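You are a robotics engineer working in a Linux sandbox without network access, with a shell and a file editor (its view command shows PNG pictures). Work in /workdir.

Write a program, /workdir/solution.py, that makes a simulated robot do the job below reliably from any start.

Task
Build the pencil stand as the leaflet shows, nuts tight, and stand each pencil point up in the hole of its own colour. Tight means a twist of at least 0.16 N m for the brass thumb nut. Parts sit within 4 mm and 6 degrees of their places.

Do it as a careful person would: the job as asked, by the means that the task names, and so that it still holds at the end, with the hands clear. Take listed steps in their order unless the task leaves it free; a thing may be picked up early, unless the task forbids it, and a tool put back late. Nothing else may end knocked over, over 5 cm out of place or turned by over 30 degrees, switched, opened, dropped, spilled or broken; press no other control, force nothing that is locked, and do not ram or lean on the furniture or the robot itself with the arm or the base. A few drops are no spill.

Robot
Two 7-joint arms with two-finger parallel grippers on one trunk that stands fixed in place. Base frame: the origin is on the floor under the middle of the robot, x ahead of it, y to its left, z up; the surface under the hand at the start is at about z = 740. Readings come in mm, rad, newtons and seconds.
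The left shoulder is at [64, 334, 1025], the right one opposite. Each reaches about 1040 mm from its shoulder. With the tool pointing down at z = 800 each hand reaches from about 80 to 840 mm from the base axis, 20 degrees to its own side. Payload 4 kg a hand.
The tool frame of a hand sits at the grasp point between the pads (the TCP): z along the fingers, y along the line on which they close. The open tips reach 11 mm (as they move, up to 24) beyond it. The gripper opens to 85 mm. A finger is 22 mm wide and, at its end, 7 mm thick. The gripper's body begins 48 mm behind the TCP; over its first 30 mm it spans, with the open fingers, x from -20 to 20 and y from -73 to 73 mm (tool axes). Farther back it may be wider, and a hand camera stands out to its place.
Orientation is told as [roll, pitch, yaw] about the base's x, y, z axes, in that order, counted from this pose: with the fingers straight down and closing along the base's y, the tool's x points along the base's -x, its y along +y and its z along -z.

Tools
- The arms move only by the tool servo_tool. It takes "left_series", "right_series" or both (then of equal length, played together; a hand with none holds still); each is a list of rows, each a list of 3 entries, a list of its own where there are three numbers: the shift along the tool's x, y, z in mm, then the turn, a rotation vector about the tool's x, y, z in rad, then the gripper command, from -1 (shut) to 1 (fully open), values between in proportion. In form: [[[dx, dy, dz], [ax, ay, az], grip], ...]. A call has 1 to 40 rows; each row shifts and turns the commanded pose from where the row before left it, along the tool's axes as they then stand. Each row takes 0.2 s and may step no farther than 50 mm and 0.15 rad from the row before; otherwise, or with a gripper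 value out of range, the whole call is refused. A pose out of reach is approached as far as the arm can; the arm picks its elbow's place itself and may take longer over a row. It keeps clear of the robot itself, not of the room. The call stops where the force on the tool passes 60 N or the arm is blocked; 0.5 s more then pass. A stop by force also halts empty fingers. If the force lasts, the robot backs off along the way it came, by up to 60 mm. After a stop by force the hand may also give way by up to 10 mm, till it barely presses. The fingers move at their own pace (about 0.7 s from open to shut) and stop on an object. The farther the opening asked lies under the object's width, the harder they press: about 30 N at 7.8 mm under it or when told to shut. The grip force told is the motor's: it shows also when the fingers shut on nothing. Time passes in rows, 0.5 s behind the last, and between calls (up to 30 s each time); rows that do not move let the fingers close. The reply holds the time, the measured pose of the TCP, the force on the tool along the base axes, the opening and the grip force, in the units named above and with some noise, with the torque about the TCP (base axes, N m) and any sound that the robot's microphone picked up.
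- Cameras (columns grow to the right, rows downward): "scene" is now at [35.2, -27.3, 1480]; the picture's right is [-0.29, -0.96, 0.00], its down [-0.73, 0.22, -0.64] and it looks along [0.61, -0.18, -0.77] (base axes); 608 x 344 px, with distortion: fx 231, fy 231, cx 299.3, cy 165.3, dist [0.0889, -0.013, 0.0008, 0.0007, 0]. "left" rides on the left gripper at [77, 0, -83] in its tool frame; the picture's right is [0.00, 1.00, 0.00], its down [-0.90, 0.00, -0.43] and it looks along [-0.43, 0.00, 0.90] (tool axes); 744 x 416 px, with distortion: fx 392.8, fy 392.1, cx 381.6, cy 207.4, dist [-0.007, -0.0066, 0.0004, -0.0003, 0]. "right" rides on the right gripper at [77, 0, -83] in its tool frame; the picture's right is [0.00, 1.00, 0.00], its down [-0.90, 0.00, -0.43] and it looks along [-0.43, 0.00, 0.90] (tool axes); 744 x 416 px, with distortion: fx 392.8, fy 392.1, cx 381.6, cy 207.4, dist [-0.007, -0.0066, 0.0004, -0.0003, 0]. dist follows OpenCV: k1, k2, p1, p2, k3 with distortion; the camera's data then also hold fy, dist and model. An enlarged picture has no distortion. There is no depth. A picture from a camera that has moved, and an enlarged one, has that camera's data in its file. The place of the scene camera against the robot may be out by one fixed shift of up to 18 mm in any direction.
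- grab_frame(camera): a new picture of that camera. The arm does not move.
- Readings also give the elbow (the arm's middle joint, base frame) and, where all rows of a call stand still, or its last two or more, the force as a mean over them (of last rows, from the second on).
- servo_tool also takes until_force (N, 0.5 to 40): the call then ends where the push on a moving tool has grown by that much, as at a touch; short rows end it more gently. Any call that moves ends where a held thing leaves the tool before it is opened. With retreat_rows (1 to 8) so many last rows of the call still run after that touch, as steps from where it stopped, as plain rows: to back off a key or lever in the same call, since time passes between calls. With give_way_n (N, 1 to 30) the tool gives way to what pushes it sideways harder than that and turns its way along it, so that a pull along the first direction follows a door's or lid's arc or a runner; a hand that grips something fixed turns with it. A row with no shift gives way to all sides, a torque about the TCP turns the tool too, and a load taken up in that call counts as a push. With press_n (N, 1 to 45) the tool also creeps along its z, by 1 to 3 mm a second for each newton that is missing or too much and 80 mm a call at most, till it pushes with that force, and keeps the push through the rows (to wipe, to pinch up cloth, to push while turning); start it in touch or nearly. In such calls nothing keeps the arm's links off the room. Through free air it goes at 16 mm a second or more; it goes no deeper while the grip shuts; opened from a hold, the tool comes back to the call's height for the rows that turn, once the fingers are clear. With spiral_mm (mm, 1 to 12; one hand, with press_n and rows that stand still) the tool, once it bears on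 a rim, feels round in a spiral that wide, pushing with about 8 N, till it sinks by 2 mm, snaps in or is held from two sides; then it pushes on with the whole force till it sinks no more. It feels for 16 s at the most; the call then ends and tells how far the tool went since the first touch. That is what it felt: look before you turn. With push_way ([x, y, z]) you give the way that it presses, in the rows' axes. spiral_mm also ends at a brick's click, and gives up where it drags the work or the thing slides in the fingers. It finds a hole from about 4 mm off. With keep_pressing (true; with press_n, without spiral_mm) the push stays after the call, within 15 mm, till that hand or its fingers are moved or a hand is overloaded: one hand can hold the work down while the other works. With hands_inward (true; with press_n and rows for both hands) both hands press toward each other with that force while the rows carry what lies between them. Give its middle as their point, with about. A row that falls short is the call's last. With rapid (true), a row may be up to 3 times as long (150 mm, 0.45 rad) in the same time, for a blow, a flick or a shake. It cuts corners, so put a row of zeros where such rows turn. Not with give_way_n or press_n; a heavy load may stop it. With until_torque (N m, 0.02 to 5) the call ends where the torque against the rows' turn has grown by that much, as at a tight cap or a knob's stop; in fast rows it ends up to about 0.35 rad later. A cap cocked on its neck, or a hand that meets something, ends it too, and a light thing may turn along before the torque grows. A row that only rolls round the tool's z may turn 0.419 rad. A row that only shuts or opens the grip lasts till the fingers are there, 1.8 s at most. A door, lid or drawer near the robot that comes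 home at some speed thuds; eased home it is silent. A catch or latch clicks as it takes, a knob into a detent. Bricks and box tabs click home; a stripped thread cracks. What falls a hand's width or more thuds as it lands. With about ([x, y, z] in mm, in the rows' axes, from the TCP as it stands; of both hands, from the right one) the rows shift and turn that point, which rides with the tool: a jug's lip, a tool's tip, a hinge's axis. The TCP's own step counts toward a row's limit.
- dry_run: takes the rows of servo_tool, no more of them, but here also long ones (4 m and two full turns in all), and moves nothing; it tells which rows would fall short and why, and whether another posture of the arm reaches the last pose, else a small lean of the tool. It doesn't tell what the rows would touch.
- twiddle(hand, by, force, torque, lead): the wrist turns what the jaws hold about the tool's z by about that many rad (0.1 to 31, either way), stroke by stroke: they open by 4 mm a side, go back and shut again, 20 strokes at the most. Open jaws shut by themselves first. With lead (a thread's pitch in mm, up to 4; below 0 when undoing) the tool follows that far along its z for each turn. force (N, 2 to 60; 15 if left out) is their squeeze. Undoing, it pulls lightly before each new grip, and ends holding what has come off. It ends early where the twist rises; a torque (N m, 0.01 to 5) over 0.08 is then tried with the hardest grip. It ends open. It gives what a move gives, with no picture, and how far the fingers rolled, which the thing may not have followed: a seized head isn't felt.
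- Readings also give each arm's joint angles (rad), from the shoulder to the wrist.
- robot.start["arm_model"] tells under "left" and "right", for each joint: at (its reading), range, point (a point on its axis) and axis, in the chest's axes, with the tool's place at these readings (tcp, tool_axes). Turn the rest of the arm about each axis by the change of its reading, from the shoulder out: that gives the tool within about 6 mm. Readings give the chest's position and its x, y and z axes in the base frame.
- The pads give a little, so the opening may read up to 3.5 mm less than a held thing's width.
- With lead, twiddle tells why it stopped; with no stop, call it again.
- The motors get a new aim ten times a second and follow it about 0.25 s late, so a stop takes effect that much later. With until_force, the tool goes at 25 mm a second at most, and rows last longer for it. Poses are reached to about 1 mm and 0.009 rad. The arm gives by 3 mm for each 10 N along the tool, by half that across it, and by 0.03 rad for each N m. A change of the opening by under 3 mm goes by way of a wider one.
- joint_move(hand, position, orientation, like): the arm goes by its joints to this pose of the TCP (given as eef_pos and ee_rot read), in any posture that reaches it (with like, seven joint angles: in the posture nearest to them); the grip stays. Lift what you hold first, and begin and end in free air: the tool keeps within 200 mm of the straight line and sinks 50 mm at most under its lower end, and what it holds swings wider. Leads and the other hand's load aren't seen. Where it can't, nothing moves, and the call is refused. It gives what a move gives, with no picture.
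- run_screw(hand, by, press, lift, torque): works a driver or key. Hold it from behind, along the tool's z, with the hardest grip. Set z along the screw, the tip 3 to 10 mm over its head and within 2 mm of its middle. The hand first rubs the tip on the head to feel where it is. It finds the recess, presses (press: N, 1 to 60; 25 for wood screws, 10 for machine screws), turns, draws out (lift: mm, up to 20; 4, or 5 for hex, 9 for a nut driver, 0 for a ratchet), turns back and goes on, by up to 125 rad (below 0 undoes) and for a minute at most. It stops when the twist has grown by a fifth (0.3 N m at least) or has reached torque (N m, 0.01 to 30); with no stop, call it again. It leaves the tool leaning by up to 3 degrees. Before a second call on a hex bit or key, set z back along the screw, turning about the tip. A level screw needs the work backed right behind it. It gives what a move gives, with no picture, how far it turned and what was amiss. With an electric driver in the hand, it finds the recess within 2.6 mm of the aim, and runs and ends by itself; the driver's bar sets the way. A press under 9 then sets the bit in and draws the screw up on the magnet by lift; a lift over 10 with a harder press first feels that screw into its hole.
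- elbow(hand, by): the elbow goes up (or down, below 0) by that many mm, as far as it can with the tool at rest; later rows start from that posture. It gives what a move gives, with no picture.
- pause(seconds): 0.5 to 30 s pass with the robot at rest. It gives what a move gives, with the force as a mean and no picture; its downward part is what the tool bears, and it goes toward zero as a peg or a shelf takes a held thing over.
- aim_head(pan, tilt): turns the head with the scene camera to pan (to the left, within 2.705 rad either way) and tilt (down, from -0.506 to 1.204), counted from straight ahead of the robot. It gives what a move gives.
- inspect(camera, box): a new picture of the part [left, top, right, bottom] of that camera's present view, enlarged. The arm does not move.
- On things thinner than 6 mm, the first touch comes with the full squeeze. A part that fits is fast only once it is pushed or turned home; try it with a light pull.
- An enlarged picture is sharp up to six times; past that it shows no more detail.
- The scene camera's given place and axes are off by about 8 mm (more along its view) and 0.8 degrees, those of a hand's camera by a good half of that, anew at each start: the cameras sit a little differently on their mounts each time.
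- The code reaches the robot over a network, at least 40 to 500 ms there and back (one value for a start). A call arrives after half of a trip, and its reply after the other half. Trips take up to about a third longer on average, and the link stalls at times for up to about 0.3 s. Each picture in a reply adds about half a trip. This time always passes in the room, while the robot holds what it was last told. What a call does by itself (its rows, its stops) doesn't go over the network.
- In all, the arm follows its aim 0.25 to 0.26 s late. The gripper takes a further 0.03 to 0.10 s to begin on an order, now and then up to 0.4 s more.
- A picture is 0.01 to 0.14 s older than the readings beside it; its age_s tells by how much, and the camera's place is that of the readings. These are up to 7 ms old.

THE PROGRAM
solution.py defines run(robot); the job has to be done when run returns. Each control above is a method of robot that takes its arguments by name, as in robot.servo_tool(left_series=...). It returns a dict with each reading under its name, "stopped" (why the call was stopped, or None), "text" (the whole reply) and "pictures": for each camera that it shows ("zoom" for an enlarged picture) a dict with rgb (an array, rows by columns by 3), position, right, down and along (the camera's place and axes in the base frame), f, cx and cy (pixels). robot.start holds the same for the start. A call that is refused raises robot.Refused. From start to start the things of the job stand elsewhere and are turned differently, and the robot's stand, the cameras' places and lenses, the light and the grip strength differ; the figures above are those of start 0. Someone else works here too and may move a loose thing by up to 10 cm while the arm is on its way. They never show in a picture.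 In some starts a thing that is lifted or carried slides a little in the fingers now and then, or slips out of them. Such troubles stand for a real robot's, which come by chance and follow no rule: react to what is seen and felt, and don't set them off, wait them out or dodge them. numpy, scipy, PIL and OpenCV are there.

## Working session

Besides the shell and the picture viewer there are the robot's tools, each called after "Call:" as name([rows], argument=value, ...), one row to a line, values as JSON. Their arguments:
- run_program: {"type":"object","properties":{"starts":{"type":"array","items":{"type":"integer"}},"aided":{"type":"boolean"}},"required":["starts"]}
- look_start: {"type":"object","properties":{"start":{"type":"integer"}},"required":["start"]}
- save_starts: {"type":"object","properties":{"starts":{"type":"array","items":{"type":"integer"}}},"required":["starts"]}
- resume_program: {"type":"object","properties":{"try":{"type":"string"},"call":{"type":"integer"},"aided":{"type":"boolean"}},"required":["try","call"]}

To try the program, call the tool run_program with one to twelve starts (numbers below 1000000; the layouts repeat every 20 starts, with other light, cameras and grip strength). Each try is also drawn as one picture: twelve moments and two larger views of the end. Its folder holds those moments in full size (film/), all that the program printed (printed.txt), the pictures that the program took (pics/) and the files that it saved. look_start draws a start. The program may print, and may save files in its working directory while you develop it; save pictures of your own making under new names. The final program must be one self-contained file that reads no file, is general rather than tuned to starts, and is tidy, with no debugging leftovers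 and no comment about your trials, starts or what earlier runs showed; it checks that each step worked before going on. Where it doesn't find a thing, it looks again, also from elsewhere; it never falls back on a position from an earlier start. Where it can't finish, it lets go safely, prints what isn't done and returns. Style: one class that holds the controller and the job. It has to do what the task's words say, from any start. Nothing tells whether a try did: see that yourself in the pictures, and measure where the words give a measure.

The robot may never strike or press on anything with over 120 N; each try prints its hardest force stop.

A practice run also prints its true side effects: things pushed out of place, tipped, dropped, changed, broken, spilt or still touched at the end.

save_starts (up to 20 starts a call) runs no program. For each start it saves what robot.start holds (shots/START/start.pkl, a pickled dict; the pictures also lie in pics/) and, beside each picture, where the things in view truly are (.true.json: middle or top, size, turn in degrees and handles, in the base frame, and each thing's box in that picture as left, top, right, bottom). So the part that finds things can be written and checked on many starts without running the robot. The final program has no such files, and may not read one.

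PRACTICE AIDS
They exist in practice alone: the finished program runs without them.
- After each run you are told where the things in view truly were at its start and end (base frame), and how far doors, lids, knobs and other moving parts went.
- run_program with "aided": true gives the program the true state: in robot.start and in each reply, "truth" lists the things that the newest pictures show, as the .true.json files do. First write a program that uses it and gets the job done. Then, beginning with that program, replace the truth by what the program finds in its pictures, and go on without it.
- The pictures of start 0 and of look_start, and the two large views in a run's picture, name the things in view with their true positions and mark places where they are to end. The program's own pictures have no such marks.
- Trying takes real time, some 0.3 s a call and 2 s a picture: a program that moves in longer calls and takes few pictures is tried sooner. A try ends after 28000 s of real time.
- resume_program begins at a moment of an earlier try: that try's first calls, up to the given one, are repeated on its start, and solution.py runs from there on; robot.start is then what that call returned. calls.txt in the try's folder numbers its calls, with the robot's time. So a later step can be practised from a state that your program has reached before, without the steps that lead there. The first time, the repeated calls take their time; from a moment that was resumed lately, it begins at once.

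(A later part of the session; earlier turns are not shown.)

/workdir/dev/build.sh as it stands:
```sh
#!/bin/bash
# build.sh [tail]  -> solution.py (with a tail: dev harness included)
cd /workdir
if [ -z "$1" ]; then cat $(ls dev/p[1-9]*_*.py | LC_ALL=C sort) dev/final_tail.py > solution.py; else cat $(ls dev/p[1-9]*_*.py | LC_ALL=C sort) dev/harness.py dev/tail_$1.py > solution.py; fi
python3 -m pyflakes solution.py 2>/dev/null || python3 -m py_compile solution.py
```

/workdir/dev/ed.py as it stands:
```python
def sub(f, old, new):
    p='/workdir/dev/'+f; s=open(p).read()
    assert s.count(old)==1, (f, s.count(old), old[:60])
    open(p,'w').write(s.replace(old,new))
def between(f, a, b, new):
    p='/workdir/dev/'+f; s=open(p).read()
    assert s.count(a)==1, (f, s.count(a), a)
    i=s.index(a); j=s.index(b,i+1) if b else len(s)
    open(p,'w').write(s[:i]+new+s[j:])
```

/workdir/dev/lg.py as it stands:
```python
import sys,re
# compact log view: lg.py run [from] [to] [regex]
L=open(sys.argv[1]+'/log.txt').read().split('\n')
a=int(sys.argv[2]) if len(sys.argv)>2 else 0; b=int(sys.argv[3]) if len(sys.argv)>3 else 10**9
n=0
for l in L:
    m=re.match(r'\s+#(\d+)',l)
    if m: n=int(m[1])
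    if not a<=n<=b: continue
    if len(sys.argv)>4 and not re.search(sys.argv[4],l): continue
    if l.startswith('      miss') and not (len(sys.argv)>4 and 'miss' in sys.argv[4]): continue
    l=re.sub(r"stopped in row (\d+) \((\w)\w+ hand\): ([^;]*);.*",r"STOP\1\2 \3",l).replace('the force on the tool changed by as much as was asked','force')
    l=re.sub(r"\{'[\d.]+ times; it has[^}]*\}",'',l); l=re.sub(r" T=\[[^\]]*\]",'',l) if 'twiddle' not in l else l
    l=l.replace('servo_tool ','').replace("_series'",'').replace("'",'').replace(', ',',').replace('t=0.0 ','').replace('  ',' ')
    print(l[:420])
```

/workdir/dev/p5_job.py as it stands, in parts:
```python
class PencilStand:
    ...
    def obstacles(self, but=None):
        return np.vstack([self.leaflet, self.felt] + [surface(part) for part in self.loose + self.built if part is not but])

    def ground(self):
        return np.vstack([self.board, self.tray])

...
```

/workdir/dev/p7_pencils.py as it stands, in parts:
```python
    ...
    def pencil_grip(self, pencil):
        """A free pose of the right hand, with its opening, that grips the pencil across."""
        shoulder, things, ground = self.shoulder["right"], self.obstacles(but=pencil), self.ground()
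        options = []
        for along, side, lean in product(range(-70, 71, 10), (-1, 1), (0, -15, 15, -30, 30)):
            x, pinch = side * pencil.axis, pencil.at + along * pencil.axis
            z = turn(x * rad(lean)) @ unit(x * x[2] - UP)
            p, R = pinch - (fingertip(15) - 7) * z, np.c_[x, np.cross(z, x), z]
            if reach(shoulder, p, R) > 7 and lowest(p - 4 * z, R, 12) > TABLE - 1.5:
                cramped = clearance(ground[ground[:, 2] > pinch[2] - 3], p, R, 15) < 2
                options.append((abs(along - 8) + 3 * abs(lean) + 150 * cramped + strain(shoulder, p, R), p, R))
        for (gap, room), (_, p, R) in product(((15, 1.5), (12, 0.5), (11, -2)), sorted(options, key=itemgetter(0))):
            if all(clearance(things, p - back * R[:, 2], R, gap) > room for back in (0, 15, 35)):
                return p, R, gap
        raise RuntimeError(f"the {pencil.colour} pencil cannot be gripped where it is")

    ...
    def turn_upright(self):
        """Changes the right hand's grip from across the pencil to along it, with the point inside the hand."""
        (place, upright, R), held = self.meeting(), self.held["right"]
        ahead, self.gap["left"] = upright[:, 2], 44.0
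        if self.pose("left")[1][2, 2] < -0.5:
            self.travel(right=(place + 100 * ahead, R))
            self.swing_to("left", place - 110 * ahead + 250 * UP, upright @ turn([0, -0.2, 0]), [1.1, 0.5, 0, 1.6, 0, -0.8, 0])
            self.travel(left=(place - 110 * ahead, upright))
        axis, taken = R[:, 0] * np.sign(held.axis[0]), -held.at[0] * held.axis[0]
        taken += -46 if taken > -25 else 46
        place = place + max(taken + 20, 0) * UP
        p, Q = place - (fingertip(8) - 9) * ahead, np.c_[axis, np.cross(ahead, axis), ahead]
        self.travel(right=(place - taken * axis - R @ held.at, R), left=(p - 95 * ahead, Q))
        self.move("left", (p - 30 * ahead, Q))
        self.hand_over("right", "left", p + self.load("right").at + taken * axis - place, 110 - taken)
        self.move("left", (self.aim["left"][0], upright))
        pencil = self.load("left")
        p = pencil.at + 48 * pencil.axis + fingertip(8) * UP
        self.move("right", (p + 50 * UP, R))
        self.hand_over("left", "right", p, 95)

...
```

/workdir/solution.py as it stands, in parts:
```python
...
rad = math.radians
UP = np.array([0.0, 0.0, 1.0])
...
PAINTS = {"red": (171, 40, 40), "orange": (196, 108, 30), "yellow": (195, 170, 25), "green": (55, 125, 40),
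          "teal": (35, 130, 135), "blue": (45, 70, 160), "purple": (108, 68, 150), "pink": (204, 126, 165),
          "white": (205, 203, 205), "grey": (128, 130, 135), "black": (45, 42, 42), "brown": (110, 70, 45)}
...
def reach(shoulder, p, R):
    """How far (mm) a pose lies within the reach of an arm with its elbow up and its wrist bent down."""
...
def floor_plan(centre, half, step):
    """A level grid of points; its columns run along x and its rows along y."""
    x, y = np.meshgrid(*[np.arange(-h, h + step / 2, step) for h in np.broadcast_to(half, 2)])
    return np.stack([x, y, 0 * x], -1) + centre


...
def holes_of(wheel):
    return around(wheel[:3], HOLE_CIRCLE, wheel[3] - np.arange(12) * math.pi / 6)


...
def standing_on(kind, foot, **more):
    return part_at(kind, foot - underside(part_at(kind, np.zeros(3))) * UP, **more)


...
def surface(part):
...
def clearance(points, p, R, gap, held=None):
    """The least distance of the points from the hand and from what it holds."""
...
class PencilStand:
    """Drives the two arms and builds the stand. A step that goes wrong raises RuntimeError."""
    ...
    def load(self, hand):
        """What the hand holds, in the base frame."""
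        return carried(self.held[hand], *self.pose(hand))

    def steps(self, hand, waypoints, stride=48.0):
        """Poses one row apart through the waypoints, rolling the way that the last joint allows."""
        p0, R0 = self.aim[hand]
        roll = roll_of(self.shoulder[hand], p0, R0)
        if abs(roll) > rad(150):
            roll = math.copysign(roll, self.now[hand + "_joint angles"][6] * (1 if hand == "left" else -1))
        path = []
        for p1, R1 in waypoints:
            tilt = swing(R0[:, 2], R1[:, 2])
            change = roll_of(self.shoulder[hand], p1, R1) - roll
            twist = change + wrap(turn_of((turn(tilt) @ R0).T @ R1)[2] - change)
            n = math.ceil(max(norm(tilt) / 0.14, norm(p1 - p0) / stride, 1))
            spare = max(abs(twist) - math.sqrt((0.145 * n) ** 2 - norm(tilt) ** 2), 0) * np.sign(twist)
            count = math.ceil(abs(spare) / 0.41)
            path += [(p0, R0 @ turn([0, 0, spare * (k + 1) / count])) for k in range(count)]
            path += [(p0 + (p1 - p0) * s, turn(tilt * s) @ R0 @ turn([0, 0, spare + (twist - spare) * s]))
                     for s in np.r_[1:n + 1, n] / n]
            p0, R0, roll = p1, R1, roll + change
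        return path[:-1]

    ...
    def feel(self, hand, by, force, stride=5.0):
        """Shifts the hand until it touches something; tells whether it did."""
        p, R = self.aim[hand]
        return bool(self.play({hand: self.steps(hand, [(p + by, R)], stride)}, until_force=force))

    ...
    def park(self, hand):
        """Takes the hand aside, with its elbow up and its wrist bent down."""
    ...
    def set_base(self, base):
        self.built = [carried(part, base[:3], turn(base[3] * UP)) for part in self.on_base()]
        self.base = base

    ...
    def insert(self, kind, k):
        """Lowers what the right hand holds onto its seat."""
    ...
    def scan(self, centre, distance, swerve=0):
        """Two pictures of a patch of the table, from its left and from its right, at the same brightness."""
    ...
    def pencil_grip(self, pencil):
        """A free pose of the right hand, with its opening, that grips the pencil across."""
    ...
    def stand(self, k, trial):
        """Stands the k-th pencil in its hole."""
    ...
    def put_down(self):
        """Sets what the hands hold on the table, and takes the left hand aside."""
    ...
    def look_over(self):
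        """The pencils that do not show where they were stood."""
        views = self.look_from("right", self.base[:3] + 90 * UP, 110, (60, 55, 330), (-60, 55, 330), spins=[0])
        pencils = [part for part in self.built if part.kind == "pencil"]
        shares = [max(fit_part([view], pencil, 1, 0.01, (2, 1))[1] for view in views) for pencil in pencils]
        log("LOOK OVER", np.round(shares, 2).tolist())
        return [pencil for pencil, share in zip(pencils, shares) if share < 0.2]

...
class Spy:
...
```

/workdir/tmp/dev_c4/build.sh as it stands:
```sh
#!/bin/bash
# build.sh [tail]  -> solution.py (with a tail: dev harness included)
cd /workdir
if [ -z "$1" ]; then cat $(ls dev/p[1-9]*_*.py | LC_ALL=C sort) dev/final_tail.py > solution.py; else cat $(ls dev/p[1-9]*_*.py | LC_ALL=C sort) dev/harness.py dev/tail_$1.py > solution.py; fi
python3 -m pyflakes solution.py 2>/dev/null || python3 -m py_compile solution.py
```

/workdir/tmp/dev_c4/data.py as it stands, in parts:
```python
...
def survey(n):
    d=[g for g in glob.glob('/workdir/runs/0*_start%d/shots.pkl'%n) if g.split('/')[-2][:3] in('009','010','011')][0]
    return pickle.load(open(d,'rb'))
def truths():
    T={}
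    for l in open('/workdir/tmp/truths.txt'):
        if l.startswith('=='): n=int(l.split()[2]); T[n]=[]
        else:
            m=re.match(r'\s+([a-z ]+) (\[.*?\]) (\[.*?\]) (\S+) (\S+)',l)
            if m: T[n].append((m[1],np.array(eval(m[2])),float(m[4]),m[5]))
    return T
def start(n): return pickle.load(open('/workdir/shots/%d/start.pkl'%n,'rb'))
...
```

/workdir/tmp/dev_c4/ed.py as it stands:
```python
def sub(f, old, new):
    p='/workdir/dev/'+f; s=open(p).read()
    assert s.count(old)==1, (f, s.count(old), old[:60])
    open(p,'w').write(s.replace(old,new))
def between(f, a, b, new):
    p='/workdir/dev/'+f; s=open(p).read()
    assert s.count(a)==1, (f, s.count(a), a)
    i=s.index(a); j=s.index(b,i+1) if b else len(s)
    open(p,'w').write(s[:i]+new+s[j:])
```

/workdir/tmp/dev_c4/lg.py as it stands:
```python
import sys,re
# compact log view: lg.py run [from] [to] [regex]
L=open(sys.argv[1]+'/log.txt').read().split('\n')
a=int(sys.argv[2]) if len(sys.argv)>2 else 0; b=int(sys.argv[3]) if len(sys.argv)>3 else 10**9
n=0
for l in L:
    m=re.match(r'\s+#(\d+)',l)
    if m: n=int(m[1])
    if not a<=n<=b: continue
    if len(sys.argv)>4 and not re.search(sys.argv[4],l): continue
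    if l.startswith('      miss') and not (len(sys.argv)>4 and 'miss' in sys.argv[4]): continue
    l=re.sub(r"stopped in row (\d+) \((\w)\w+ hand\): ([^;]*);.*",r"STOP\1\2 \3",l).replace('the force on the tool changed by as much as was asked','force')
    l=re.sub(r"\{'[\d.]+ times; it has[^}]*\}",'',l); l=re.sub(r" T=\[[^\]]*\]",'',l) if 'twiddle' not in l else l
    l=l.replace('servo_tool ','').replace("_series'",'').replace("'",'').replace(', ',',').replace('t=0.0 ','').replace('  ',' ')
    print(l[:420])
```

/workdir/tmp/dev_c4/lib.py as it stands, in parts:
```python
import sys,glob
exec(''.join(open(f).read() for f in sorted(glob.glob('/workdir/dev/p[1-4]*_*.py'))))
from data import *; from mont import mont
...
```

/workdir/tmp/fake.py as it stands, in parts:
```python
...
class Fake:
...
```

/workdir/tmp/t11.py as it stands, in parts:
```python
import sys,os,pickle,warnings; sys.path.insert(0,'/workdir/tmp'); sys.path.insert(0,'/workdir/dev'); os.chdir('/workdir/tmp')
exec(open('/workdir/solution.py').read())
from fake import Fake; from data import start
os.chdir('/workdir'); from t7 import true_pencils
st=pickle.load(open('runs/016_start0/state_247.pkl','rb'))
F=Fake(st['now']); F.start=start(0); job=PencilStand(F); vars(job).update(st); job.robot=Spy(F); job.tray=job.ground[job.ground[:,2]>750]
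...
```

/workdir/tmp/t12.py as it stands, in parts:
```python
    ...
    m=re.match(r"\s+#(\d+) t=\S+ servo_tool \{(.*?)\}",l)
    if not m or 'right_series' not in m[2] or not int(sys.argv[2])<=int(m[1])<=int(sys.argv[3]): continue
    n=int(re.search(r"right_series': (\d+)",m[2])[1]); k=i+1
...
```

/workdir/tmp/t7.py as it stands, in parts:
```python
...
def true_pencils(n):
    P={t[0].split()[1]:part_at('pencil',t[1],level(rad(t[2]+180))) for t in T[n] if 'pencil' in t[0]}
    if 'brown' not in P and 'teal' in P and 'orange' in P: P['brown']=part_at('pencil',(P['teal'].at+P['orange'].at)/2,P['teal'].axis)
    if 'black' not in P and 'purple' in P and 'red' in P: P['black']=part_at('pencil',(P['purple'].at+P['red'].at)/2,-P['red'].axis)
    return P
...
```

```bash
cd /workdir; cat > tmp/t21.py <<'E'
import sys,os,pickle,warnings; sys.path.insert(0,'/workdir/tmp'); sys.path.insert(0,'/workdir/dev'); os.chdir('/workdir/tmp')
exec(open('/workdir/solution.py').read())
from fake import Fake; from data import start
os.chdir('/workdir'); from t7 import true_pencils,T
st=pickle.load(open('runs/016_start0/state_247.pkl','rb'))
def fit_part(v,p,*a): return p,1
def fit_in_jaws(v,h,*a): return h,0
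def lacquer_of(*a): return np.ones(3)
def fit_ends(*a): return 0
class F2(Fake):
    def joint_move(s,hand,position,orientation,like):
        s.r[hand+'_joint angles']=like; return Fake.joint_move(s,hand,position,orientation,like)
    def servo_tool(s,**k):
        if k.get('until_force')==4 and 'right_series' in k and len(k['right_series'])>15:
            k['right_series']=k['right_series'][:-5]; r=Fake.servo_tool(s,**k); r['stopped']='touch'; return r
        return Fake.servo_tool(s,**k)
for n in map(int,sys.argv[1:]):
    F=F2(st['now']); F.start=start(0); job=PencilStand(F); vars(job).update(pickle.loads(pickle.dumps(st))); del job.ground; job.robot=Spy(F); job.loose=[]
    b=[t for t in T[n] if 'base' in t[0]][0]; job.set_base(np.r_[b[1][:2],766,rad(n*47)])
    P=true_pencils(n); c=np.mean([p.at for p in P.values()],0); job.tray=floor_plan(c-4*UP,(100,165),4.).reshape(-1,3)
    job.leaflet=job.leaflet+[max(c[0]-686,b[1][0]-609,0)+30,0,0]
    job.look=lambda *a:Item(image=np.ones((40,40,3))*129,camera=job.cameras['right']); job.check_stand=lambda:True
    table_colour=lambda v:np.ones(3)*129
    job.park('right'); job.scan(c,460); job.scan(c,340)
    for col,p in P.items(): p.colour=col; p.lacquer=np.ones(3); job.loose.append(p)
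    out=[]; t=time.time()
    for k,col in enumerate(PAINTS):
        if col not in P: job.built.append(standing_on('pencil',holes_of(job.base)[k]-10*UP)); continue
        g=job.pencil_grip(P[col]); pts=np.vstack([surface(b) for b in job.built]); i=len(F.trail)
        try: job.stand(k,0)
        except RuntimeError as e: out.append('%s: %s'%(col,e)); break
        tr=F.trail[i:]
        out.append('%s g%d l%d a%d c%d r%d L%d'%(col[:3],g[2],round(math.degrees(math.acos(min(1,-g[1][2,2])))),round((g[0]-P[col].at)@P[col].axis),min(clearance(pts,q,Q,16) for h,q,Q in tr if h=='right'),min(reach(job.shoulder['right'],q,Q) for h,q,Q in tr if h=='right'),min(clearance(pts,q,Q,44) for h,q,Q in tr if h=='left')))
    job.put_down(); 
    try: job.look_over(); job.park('right')
    except RuntimeError as e: out.append(str(e))
    print(n,b[1][:2],c.round()[:2],round(time.time()-t),round(F.t),' | '.join(out))
E
(python3 tmp/t21.py 0 1 2 3 4 5 6 7 8 9 > tmp/a.txt 2>&1 &  python3 tmp/t21.py 10 11 12 13 14 15 16 17 18 19 > tmp/b.txt 2>&1; wait); cat tmp/a.txt tmp/b.txt
```

```text
/workdir/tmp/t21.py:16: UserWarning: Gimbal lock detected. Setting third angle to zero since it is not possible to uniquely determine all angles.
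  return Fake.servo_tool(s,**k)
/workdir/tmp/t21.py:15: UserWarning: Gimbal lock detected. Setting third angle to zero since it is not possible to uniquely determine all angles.
  k['right_series']=k['right_series'][:-5]; r=Fake.servo_tool(s,**k); r['stopped']='touch'; return r
0 [ 612. -211.] [ 686. -470.] 11 309 red g12 l0 a10 c45 r0 L50 | ora g12 l0 a10 c6 r0 L50 | yel g12 l0 a10 c6 r-36 L50 | gre g12 l0 a10 c6 r0 L50 | tea g15 l15 a10 c6 r0 L50 | blu g15 l15 a10 c6 r-36 L50 | pur g15 l15 a10 c6 r0 L50 | pin g15 l0 a10 c6 r0 L50 | whi g15 l0 a10 c6 r0 L50 | gre g15 l0 a10 c6 r0 L50 | bla g15 l0 a10 c6 r-36 L50 | bro g15 l0 a10 c6 r0 L50
1 [ 649. -204.] [ 602. -488.] 10 304 red g12 l0 a10 c45 r-1 L50 | ora g12 l0 a10 c6 r-1 L50 | yel g12 l0 a10 c6 r-39 L50 | gre g12 l0 a10 c6 r-1 L50 | tea g15 l15 a-30 c2 r-32 L50 | blu g15 l15 a10 c6 r-39 L50 | pur g15 l15 a10 c6 r-1 L50 | pin g15 l0 a10 c6 r-1 L50 | whi g15 l0 a10 c6 r-1 L50 | gre g15 l0 a10 c6 r-1 L50 | bla g15 l0 a10 c6 r-39 L50 | bro g15 l0 a10 c6 r-1 L50
2 [ 579. -179.] [ 606. -458.] 11 302 red g12 l0 a10 c45 r-8 L50 | ora g12 l0 a10 c6 r-8 L50 | yel g12 l0 a10 c6 r-47 L50 | gre g12 l0 a10 c6 r-8 L50 | tea g15 l15 a70 c3 r-5 L50 | blu g15 l15 a10 c6 r-47 L50 | pur g15 l15 a10 c6 r-8 L50 | pin g15 l0 a10 c6 r-8 L50 | whi g15 l0 a10 c6 r-8 L50 | gre g15 l0 a10 c6 r-8 L50 | bla g15 l0 a10 c6 r-47 L50 | bro g15 l0 a10 c6 r-8 L50
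3 [ 507. -203.] [ 598. -458.] 13 307 red g12 l0 a10 c45 r-33 L22 | ora g12 l0 a10 c6 r-33 L22 | yel g12 l0 a10 c6 r-70 L47 | gre g12 l0 a10 c6 r-33 L22 | tea g15 l15 a10 c5 r-33 L22 | blu g15 l15 a10 c6 r-70 L47 | pur g15 l15 a10 c6 r-33 L22 | pin g15 l0 a10 c6 r-33 L22 | whi g15 l0 a10 c6 r-33 L22 | gre g15 l0 a10 c6 r-33 L22 | bla g15 l0 a10 c6 r-70 L47 | bro g15 l0 a10 c6 r-33 L22
4 [ 564. -196.] [ 594. -492.] 11 303 red g12 l0 a10 c45 r-3 L43 | ora g12 l0 a10 c6 r-3 L43 | yel g12 l0 a10 c6 r-41 L50 | gre g12 l0 a10 c6 r-3 L43 | tea g15 l15 a10 c6 r-3 L43 | blu g15 l15 a10 c6 r-41 L50 | pur g15 l15 a10 c6 r-3 L43 | pin g15 l0 a10 c6 r-3 L43 | whi g15 l0 a10 c6 r-3 L43 | gre g15 l0 a10 c6 r-3 L43 | bla g15 l0 a10 c6 r-41 L50 | bro g15 l0 a10 c6 r-3 L43
5 [ 616. -191.] [ 613. -487.] 10 303 red g12 l0 a10 c45 r-5 L50 | ora g12 l0 a10 c6 r-5 L50 | yel g12 l0 a10 c6 r-43 L50 | gre g12 l0 a10 c6 r-5 L50 | tea g15 l15 a10 c6 r-5 L50 | blu g15 l15 a10 c6 r-43 L50 | pur g15 l15 a10 c6 r-5 L50 | pin g15 l0 a10 c6 r-5 L50 | whi g15 l0 a10 c6 r-5 L50 | gre g15 l0 a10 c6 r-5 L50 | bla g15 l0 a10 c6 r-43 L50 | bro g15 l0 a10 c6 r-5 L50
6 [ 617. -208.] [ 674. -493.] 10 306 red g12 l0 a10 c45 r0 L50 | ora g12 l0 a10 c6 r0 L50 | yel g12 l0 a10 c6 r-37 L50 | gre g12 l0 a10 c6 r0 L50 | tea g15 l15 a10 c6 r0 L50 | blu g15 l15 a10 c6 r-37 L50 | pur g15 l15 a10 c6 r0 L50 | pin g15 l0 a10 c6 r0 L50 | whi g15 l0 a10 c6 r0 L50 | gre g15 l0 a10 c6 r0 L50 | bla g15 l0 a10 c6 r-37 L50 | bro g15 l0 a10 c6 r0 L50
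7 [ 569. -206.] [ 609. -478.] 11 303 red g12 l0 a10 c45 r-1 L48 | ora g12 l0 a10 c6 r-1 L48 | yel g12 l0 a10 c6 r-38 L50 | gre g12 l0 a10 c6 r-1 L48 | tea g15 l15 a40 c1 r1 L50 | blu g15 l15 a10 c6 r-38 L50 | pur g15 l15 a10 c6 r-1 L48 | pin g15 l0 a10 c6 r-1 L48 | whi g15 l0 a10 c6 r-1 L48 | gre g15 l0 a10 c6 r-1 L48 | bla g15 l0 a10 c6 r-38 L50 | bro g15 l0 a10 c6 r-1 L48
8 [ 645. -187.] [ 634. -478.] 11 308 red g11 l0 a10 c45 r-6 L50 | ora g12 l0 a10 c6 r-6 L50 | yel g12 l0 a10 c6 r-44 L50 | gre g12 l0 a10 c6 r-6 L50 | tea g15 l15 a-50 c6 r-38 L50 | blu g15 l15 a10 c6 r-44 L50 | pur g15 l15 a10 c6 r-6 L50 | pin g15 l0 a10 c6 r-6 L50 | whi g15 l0 a10 c6 r-6 L50 | gre g15 l0 a10 c6 r-6 L50 | bla g15 l0 a10 c6 r-44 L50 | bro g15 l0 a10 c6 r-6 L50
9 [ 583. -191.] [ 638. -478.] 11 308 red g12 l0 a10 c45 r-5 L50 | ora g12 l0 a10 c6 r-5 L50 | yel g12 l0 a10 c6 r-43 L50 | gre g12 l0 a10 c6 r-5 L50 | tea g15 l15 a40 c2 r-2 L50 | blu g15 l15 a10 c6 r-43 L50 | pur g15 l15 a10 c6 r-5 L50 | pin g15 l0 a10 c6 r-5 L50 | whi g15 l0 a10 c6 r-5 L50 | gre g15 l0 a10 c6 r-5 L50 | bla g15 l0 a10 c6 r-43 L50 | bro g15 l0 a10 c6 r-5 L50
/workdir/tmp/t21.py:16: UserWarning: Gimbal lock detected. Setting third angle to zero since it is not possible to uniquely determine all angles.
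  return Fake.servo_tool(s,**k)
/workdir/tmp/t21.py:15: UserWarning: Gimbal lock detected. Setting third angle to zero since it is not possible to uniquely determine all angles.
  k['right_series']=k['right_series'][:-5]; r=Fake.servo_tool(s,**k); r['stopped']='touch'; return r
10 [ 578. -190.] [ 594. -466.] 12 301 red g12 l0 a10 c45 r-5 L50 | ora g12 l0 a10 c6 r-5 L50 | yel g12 l0 a10 c6 r-43 L50 | gre g12 l0 a10 c6 r-5 L50 | tea g12 l0 a10 c5 r-5 L50 | blu g15 l15 a10 c6 r-43 L50 | pur g15 l15 a10 c6 r-5 L50 | pin g15 l0 a10 c6 r-5 L50 | whi g15 l0 a10 c6 r-5 L50 | gre g15 l0 a10 c6 r-5 L50 | bla g15 l0 a10 c6 r-43 L50 | bro g15 l0 a10 c6 r-5 L50
11 [ 516. -239.] [ 613. -540.] 11 306 red g12 l0 a10 c45 r-12 L22 | ora g12 l0 a10 c6 r-12 L22 | yel g12 l0 a10 c6 r-46 L47 | gre g12 l0 a10 c6 r-12 L22 | tea g15 l15 a10 c6 r-12 L22 | blu g15 l15 a10 c6 r-46 L47 | pur g15 l15 a10 c6 r-12 L22 | pin g15 l0 a10 c6 r-12 L22 | whi g15 l0 a10 c6 r-12 L22 | gre g15 l0 a10 c6 r-12 L22 | bla g15 l0 a10 c6 r-46 L47 | bro g15 l0 a10 c6 r-12 L22
12 [ 557. -196.] [ 593. -482.] 11 301 red g12 l0 a10 c45 r-3 L36 | ora g12 l0 a10 c6 r-3 L36 | yel g12 l0 a10 c6 r-41 L50 | gre g12 l0 a10 c6 r-3 L36 | tea g15 l15 a40 c5 r0 L41 | blu g15 l15 a10 c6 r-41 L50 | pur g15 l15 a10 c6 r-3 L36 | pin g15 l0 a10 c6 r-3 L36 | whi g15 l0 a10 c6 r-3 L36 | gre g15 l0 a10 c6 r-3 L36 | bla g15 l0 a10 c6 r-41 L50 | bro g15 l0 a10 c6 r-3 L36
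13 [ 656. -305.] [ 621. -590.] 10 305 red g12 l0 a10 c45 r37 L50 | ora g12 l0 a10 c6 r37 L50 | yel g12 l0 a10 c6 r8 L50 | gre g12 l0 a10 c6 r4 L50 | tea g15 l15 a-50 c5 r4 L50 | blu g15 l15 a10 c6 r5 L50 | pur g15 l15 a10 c6 r10 L50 | pin g15 l0 a10 c6 r3 L50 | whi g15 l0 a10 c6 r37 L50 | gre g15 l0 a10 c6 r14 L50 | bla g15 l0 a10 c6 r8 L50 | bro g15 l0 a10 c6 r37 L50
14 [ 502. -199.] [ 677. -492.] 11 317 red g12 l0 a10 c45 r-38 L22 | ora g12 l0 a10 c6 r-38 L22 | yel g12 l15 a10 c6 r-76 L47 | gre g12 l0 a10 c6 r-38 L22 | tea g15 l15 a10 c6 r-38 L22 | blu g15 l15 a10 c6 r-76 L47 | pur g15 l15 a10 c6 r-38 L22 | pin g15 l0 a10 c6 r-38 L22 | whi g15 l0 a10 c6 r-38 L22 | gre g15 l0 a10 c6 r-38 L22 | bla g15 l0 a10 c6 r-76 L47 | bro g15 l0 a10 c6 r-38 L22
15 [ 670. -212.] [ 612. -495.] 10 306 red g12 l0 a10 c45 r0 L50 | ora g12 l0 a10 c6 r0 L50 | yel g12 l0 a10 c6 r-35 L50 | gre g12 l0 a10 c6 r0 L50 | tea g15 l15 a-40 c5 r-29 L50 | blu g15 l15 a10 c6 r-35 L50 | pur g15 l15 a10 c6 r0 L50 | pin g15 l0 a10 c6 r0 L50 | whi g15 l0 a10 c6 r0 L50 | gre g15 l0 a10 c6 r0 L50 | bla g15 l0 a10 c6 r-35 L50 | bro g15 l0 a10 c6 r0 L50
16 [ 626. -209.] [ 642. -474.] 12 305 red g12 l0 a10 c45 r0 L50 | ora g12 l0 a10 c6 r0 L50 | yel g12 l0 a10 c6 r-37 L50 | gre g12 l0 a10 c6 r0 L50 | tea g15 l15 a60 c4 r2 L50 | blu g15 l15 a10 c6 r-37 L50 | pur g15 l15 a10 c6 r0 L50 | pin g15 l0 a10 c6 r0 L50 | whi g15 l0 a10 c6 r0 L50 | gre g15 l0 a10 c6 r0 L50 | bla g15 l0 a10 c6 r-37 L50 | bro g15 l0 a10 c6 r0 L50
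17 [ 573. -173.] [ 635. -465.] 11 306 red g12 l0 a10 c45 r-9 L50 | ora g12 l0 a10 c6 r-9 L50 | yel g12 l0 a10 c6 r-49 L50 | gre g12 l0 a10 c6 r-9 L50 | tea g15 l15 a20 c2 r-6 L50 | blu g15 l15 a10 c6 r-49 L50 | pur g15 l15 a10 c6 r-9 L50 | pin g15 l0 a10 c6 r-9 L50 | whi g15 l0 a10 c6 r-9 L50 | gre g15 l0 a10 c6 r-9 L50 | bla g15 l0 a10 c6 r-49 L50 | bro g15 l0 a10 c6 r-9 L50
18 [ 577. -209.] [ 610. -472.] 13 301 red g12 l0 a10 c45 r0 L50 | ora g12 l0 a10 c6 r0 L50 | yel g12 l0 a10 c6 r-37 L50 | gre g12 l0 a10 c6 r0 L50 | tea g12 l0 a40 c0 r2 L50 | blu g15 l15 a10 c6 r-37 L50 | pur g15 l15 a10 c6 r0 L50 | pin g15 l0 a10 c6 r0 L50 | whi g15 l0 a10 c6 r0 L50 | gre g15 l0 a10 c6 r0 L50 | bla g15 l0 a10 c6 r-37 L50 | bro g15 l0 a10 c6 r0 L50
19 [ 564. -239.] [ 615. -537.] 11 303 red g12 l0 a10 c45 r9 L43 | ora g12 l0 a10 c6 r9 L43 | yel g12 l0 a10 c6 r-24 L50 | gre g12 l0 a10 c6 r9 L43 | tea g15 l15 a-20 c2 r0 L43 | blu g15 l15 a10 c6 r-24 L50 | pur g15 l15 a10 c6 r9 L43 | pin g15 l0 a10 c6 r3 L43 | whi g15 l0 a10 c6 r9 L43 | gre g15 l0 a10 c6 r9 L43 | bla g15 l0 a10 c6 r-24 L50 | bro g15 l0 a10 c6 r9 L43
```

```bash
cd /workdir; python3 dev/lg.py runs/017_start14 64 84 "right p=" | sed -E 's/left p=[^j]*j=\[[^]]*\]//; s/F=\[[^]]*\]//g' | cut -c1-150
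```

```text
 #64 t=139.7 {right: 1} right p=[662.5,-605.8,782.1]  w=7.7 ff=30.9 j=[-0.4,1.1,0.0,0.9,0.0,1.2,0.5] 
 #65 t=140.6 {right: 1} right p=[662.2,-605.5,807.5]  w=7.7 ff=30.9 j=[-0.4,1.1,0.0,0.9,0.0,1.2,0.5] 
 #66 t=144.0 {right: 11,left: 11}  right p=[328.8,-453.4,872.4]  w=7.7 ff=30.9 j=[-0.5,0.3,-0.1,2.2,0.0,0.7,0.7] 
 #70 t=149.8 {right: 1} right p=[329.3,-453.4,872.4]  w=29.8 ff=0.1 j=[-0.5,0.3,-0.1,2.2,0.0,0.7,0.7] 
 #71 t=151.3 {right: 4} right p=[326.6,-453.0,1003.9]  w=29.8 ff=0.0 j=[-0.5,0.0,-0.1,2.0,0.0,1.1,0.7] 
 #73 t=154.5 {right: 2} right p=[375.7,-442.2,995.9]  w=29.8 ff=0.0 j=[-0.5,0.1,-0.1,1.9,0.0,1.1,0.6] 
 #74 t=157.2 {right: 10,until_force: 4} right p=[374.0,-441.2,946.3]  w=29.8 ff=0.0 j=[-0.4,0.2,-0.1,2.0,0.0,1.0,0.6] 
 #75 t=158.6 {right: 1} right p=[374.1,-441.3,946.6]  w=7.5 ff=30.7 j=[-0.4,0.2,-0.1,2.0,0.0,1.0,0.6] 
 #80 t=163.1 {right: 3} right p=[374.5,-440.3,1017.0]  w=7.5 ff=30.9 j=[-0.4,0.1,-0.1,1.8,0.0,1.2,0.6] 
 #81 t=167.9 {right: 20} right p=[560.5,-205.8,995.0]  w=7.5 ff=31.2 j=[-0.1,0.6,-0.5,1.3,0.3,1.3,1.0] 
 #83 t=169.1 {right: 1} right p=[558.5,-202.1,990.0]  w=7.5 ff=31.1 j=[-0.1,0.6,-0.5,1.3,0.3,1.3,1.0] 
 #84 t=170.0 {right: 1} right p=[558.0,-203.3,989.8]  w=7.5 ff=30.8 j=[-0.1,0.6,-0.5,1.3,0.3,1.3,1.0] 
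```

```bash
cd /workdir; python3 - <<'E'
import sys; sys.path.insert(0,'/workdir/dev')
from ed import *
f='p7_pencils.py'
sub(f,'''        shoulder, things, ground = self.shoulder["right"], self.obstacles(but=pencil), self.ground()
''','''        shoulder, things, ground = self.shoulder["right"], self.obstacles(but=pencil), self.ground()
        stand = np.vstack([surface(part) for part in self.built])
''')
sub(f,'''                cramped = clearance(ground[ground[:, 2] > pinch[2] - 3], p, R, 15) < 2
''','''                cramped = clearance(np.vstack([stand, ground[ground[:, 2] > pinch[2] - 3]]), p, R, 15) < 4
''')
sub(f,'''product(((15, 1.5), (12, 0.5), (11, -2)), sorted(options, key=itemgetter(0))):
            if all(clearance(things, p - back * R[:, 2], R, gap) > room for back in (0, 15, 35)):''','''product(((14, 0), (12, 0), (11, -2)), sorted(options, key=itemgetter(0))):
            if all(clearance(things, p - back * R[:, 2], R, gap) > room for back in (3, 15, 35)):''')
sub(f,'''        place = place + max(taken + 20, 0) * UP
''','''        place = place + max(taken + 20, 0) * UP + 22 * R[:, 0] * (taken * held.axis[0] > 0)
''')
E
dev/build.sh full; (python3 -W ignore tmp/t21.py 0 1 2 3 7 > tmp/a.txt 2>&1 &  python3 -W ignore tmp/t21.py 13 14 15 17 18 > tmp/b.txt 2>&1; wait); cat tmp/a.txt tmp/b.txt | cut -c1-230
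```

```text
0 [ 612. -211.] [ 686. -470.] 13 310 red g14 l0 a10 c45 r0 L50 | ora g14 l0 a10 c6 r0 L50 | yel g14 l0 a10 c6 r-19 L50 | gre g14 l0 a10 c6 r0 L50 | tea g14 l0 a10 c6 r0 L50 | blu g14 l0 a10 c6 r-19 L50 | pur g14 l0 a10 c6 r0 L50 |
1 [ 649. -204.] [ 602. -488.] 11 304 red g14 l0 a10 c45 r-1 L50 | ora g14 l0 a10 c6 r-1 L50 | yel g14 l0 a10 c6 r-22 L50 | gre g14 l0 a10 c6 r-1 L50 | tea g14 l0 a10 c6 r-1 L50 | blu g14 l0 a10 c6 r-22 L50 | pur g14 l0 a10 c6 r-1 
2 [ 579. -179.] [ 606. -458.] 12 301 red g14 l0 a10 c45 r-8 L50 | ora g14 l0 a10 c6 r-8 L50 | yel g14 l0 a10 c6 r-29 L50 | gre g14 l0 a10 c6 r-8 L40 | tea g14 l0 a10 c6 r-8 L50 | blu g14 l0 a10 c6 r-29 L50 | pur g14 l0 a10 c6 r-8 
3 [ 507. -203.] [ 598. -458.] 15 306 red g14 l0 a10 c45 r-33 L22 | ora g14 l0 a10 c6 r-33 L22 | yel g14 l0 a10 c6 r-53 L25 | gre g14 l0 a10 c6 r-33 L20 | tea g14 l0 a10 c6 r-33 L22 | blu g14 l0 a10 c6 r-53 L25 | pur g14 l0 a10 c6 
7 [ 569. -206.] [ 609. -478.] 12 303 red g14 l0 a10 c45 r-1 L48 | ora g14 l0 a10 c6 r-1 L48 | yel g14 l0 a10 c6 r-21 L50 | gre g14 l0 a10 c6 r-1 L32 | tea g14 l0 a10 c6 r-1 L48 | blu g14 l0 a10 c6 r-21 L50 | pur g14 l0 a10 c6 r-1 
13 [ 656. -305.] [ 621. -590.] 12 307 red g14 l0 a10 c45 r37 L50 | ora g14 l0 a10 c6 r37 L50 | yel g14 l0 a10 c6 r15 L50 | gre g14 l0 a10 c6 r4 L50 | tea g14 l0 a10 c6 r4 L50 | blu g14 l0 a10 c6 r5 L50 | pur g14 l0 a10 c6 r10 L50 
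14 [ 502. -199.] [ 677. -492.] 11 319 red g14 l0 a10 c45 r-38 L22 | ora g14 l0 a10 c6 r-38 L22 | yel g14 l0 a10 c6 r-59 L25 | gre g14 l0 a10 c6 r-38 L13 | tea g14 l0 a10 c6 r-38 L22 | blu g14 l0 a10 c6 r-59 L25 | pur g14 l0 a10 c6
15 [ 670. -212.] [ 612. -495.] 11 305 red g14 l0 a10 c45 r0 L50 | ora g14 l0 a10 c6 r0 L50 | yel g14 l0 a10 c6 r-19 L50 | gre g14 l0 a10 c6 r0 L50 | tea g14 l0 a10 c6 r0 L50 | blu g14 l0 a10 c6 r-19 L50 | pur g14 l0 a10 c6 r0 L50 
17 [ 573. -173.] [ 635. -465.] 12 306 red g14 l0 a10 c45 r-9 L50 | ora g14 l0 a10 c6 r-9 L50 | yel g14 l0 a10 c6 r-31 L50 | gre g14 l0 a10 c6 r-9 L35 | tea g14 l0 a10 c6 r-9 L50 | blu g14 l0 a10 c6 r-31 L50 | pur g14 l0 a10 c6 r-9
18 [ 577. -209.] [ 610. -472.] 13 303 red g14 l0 a10 c45 r0 L50 | ora g14 l0 a10 c6 r0 L50 | yel g14 l0 a10 c6 r-20 L50 | gre g14 l0 a10 c6 r0 L38 | tea g14 l0 a60 c6 r2 L50 | blu g14 l0 a10 c6 r-20 L50 | pur g14 l0 a10 c6 r0 L38 
```

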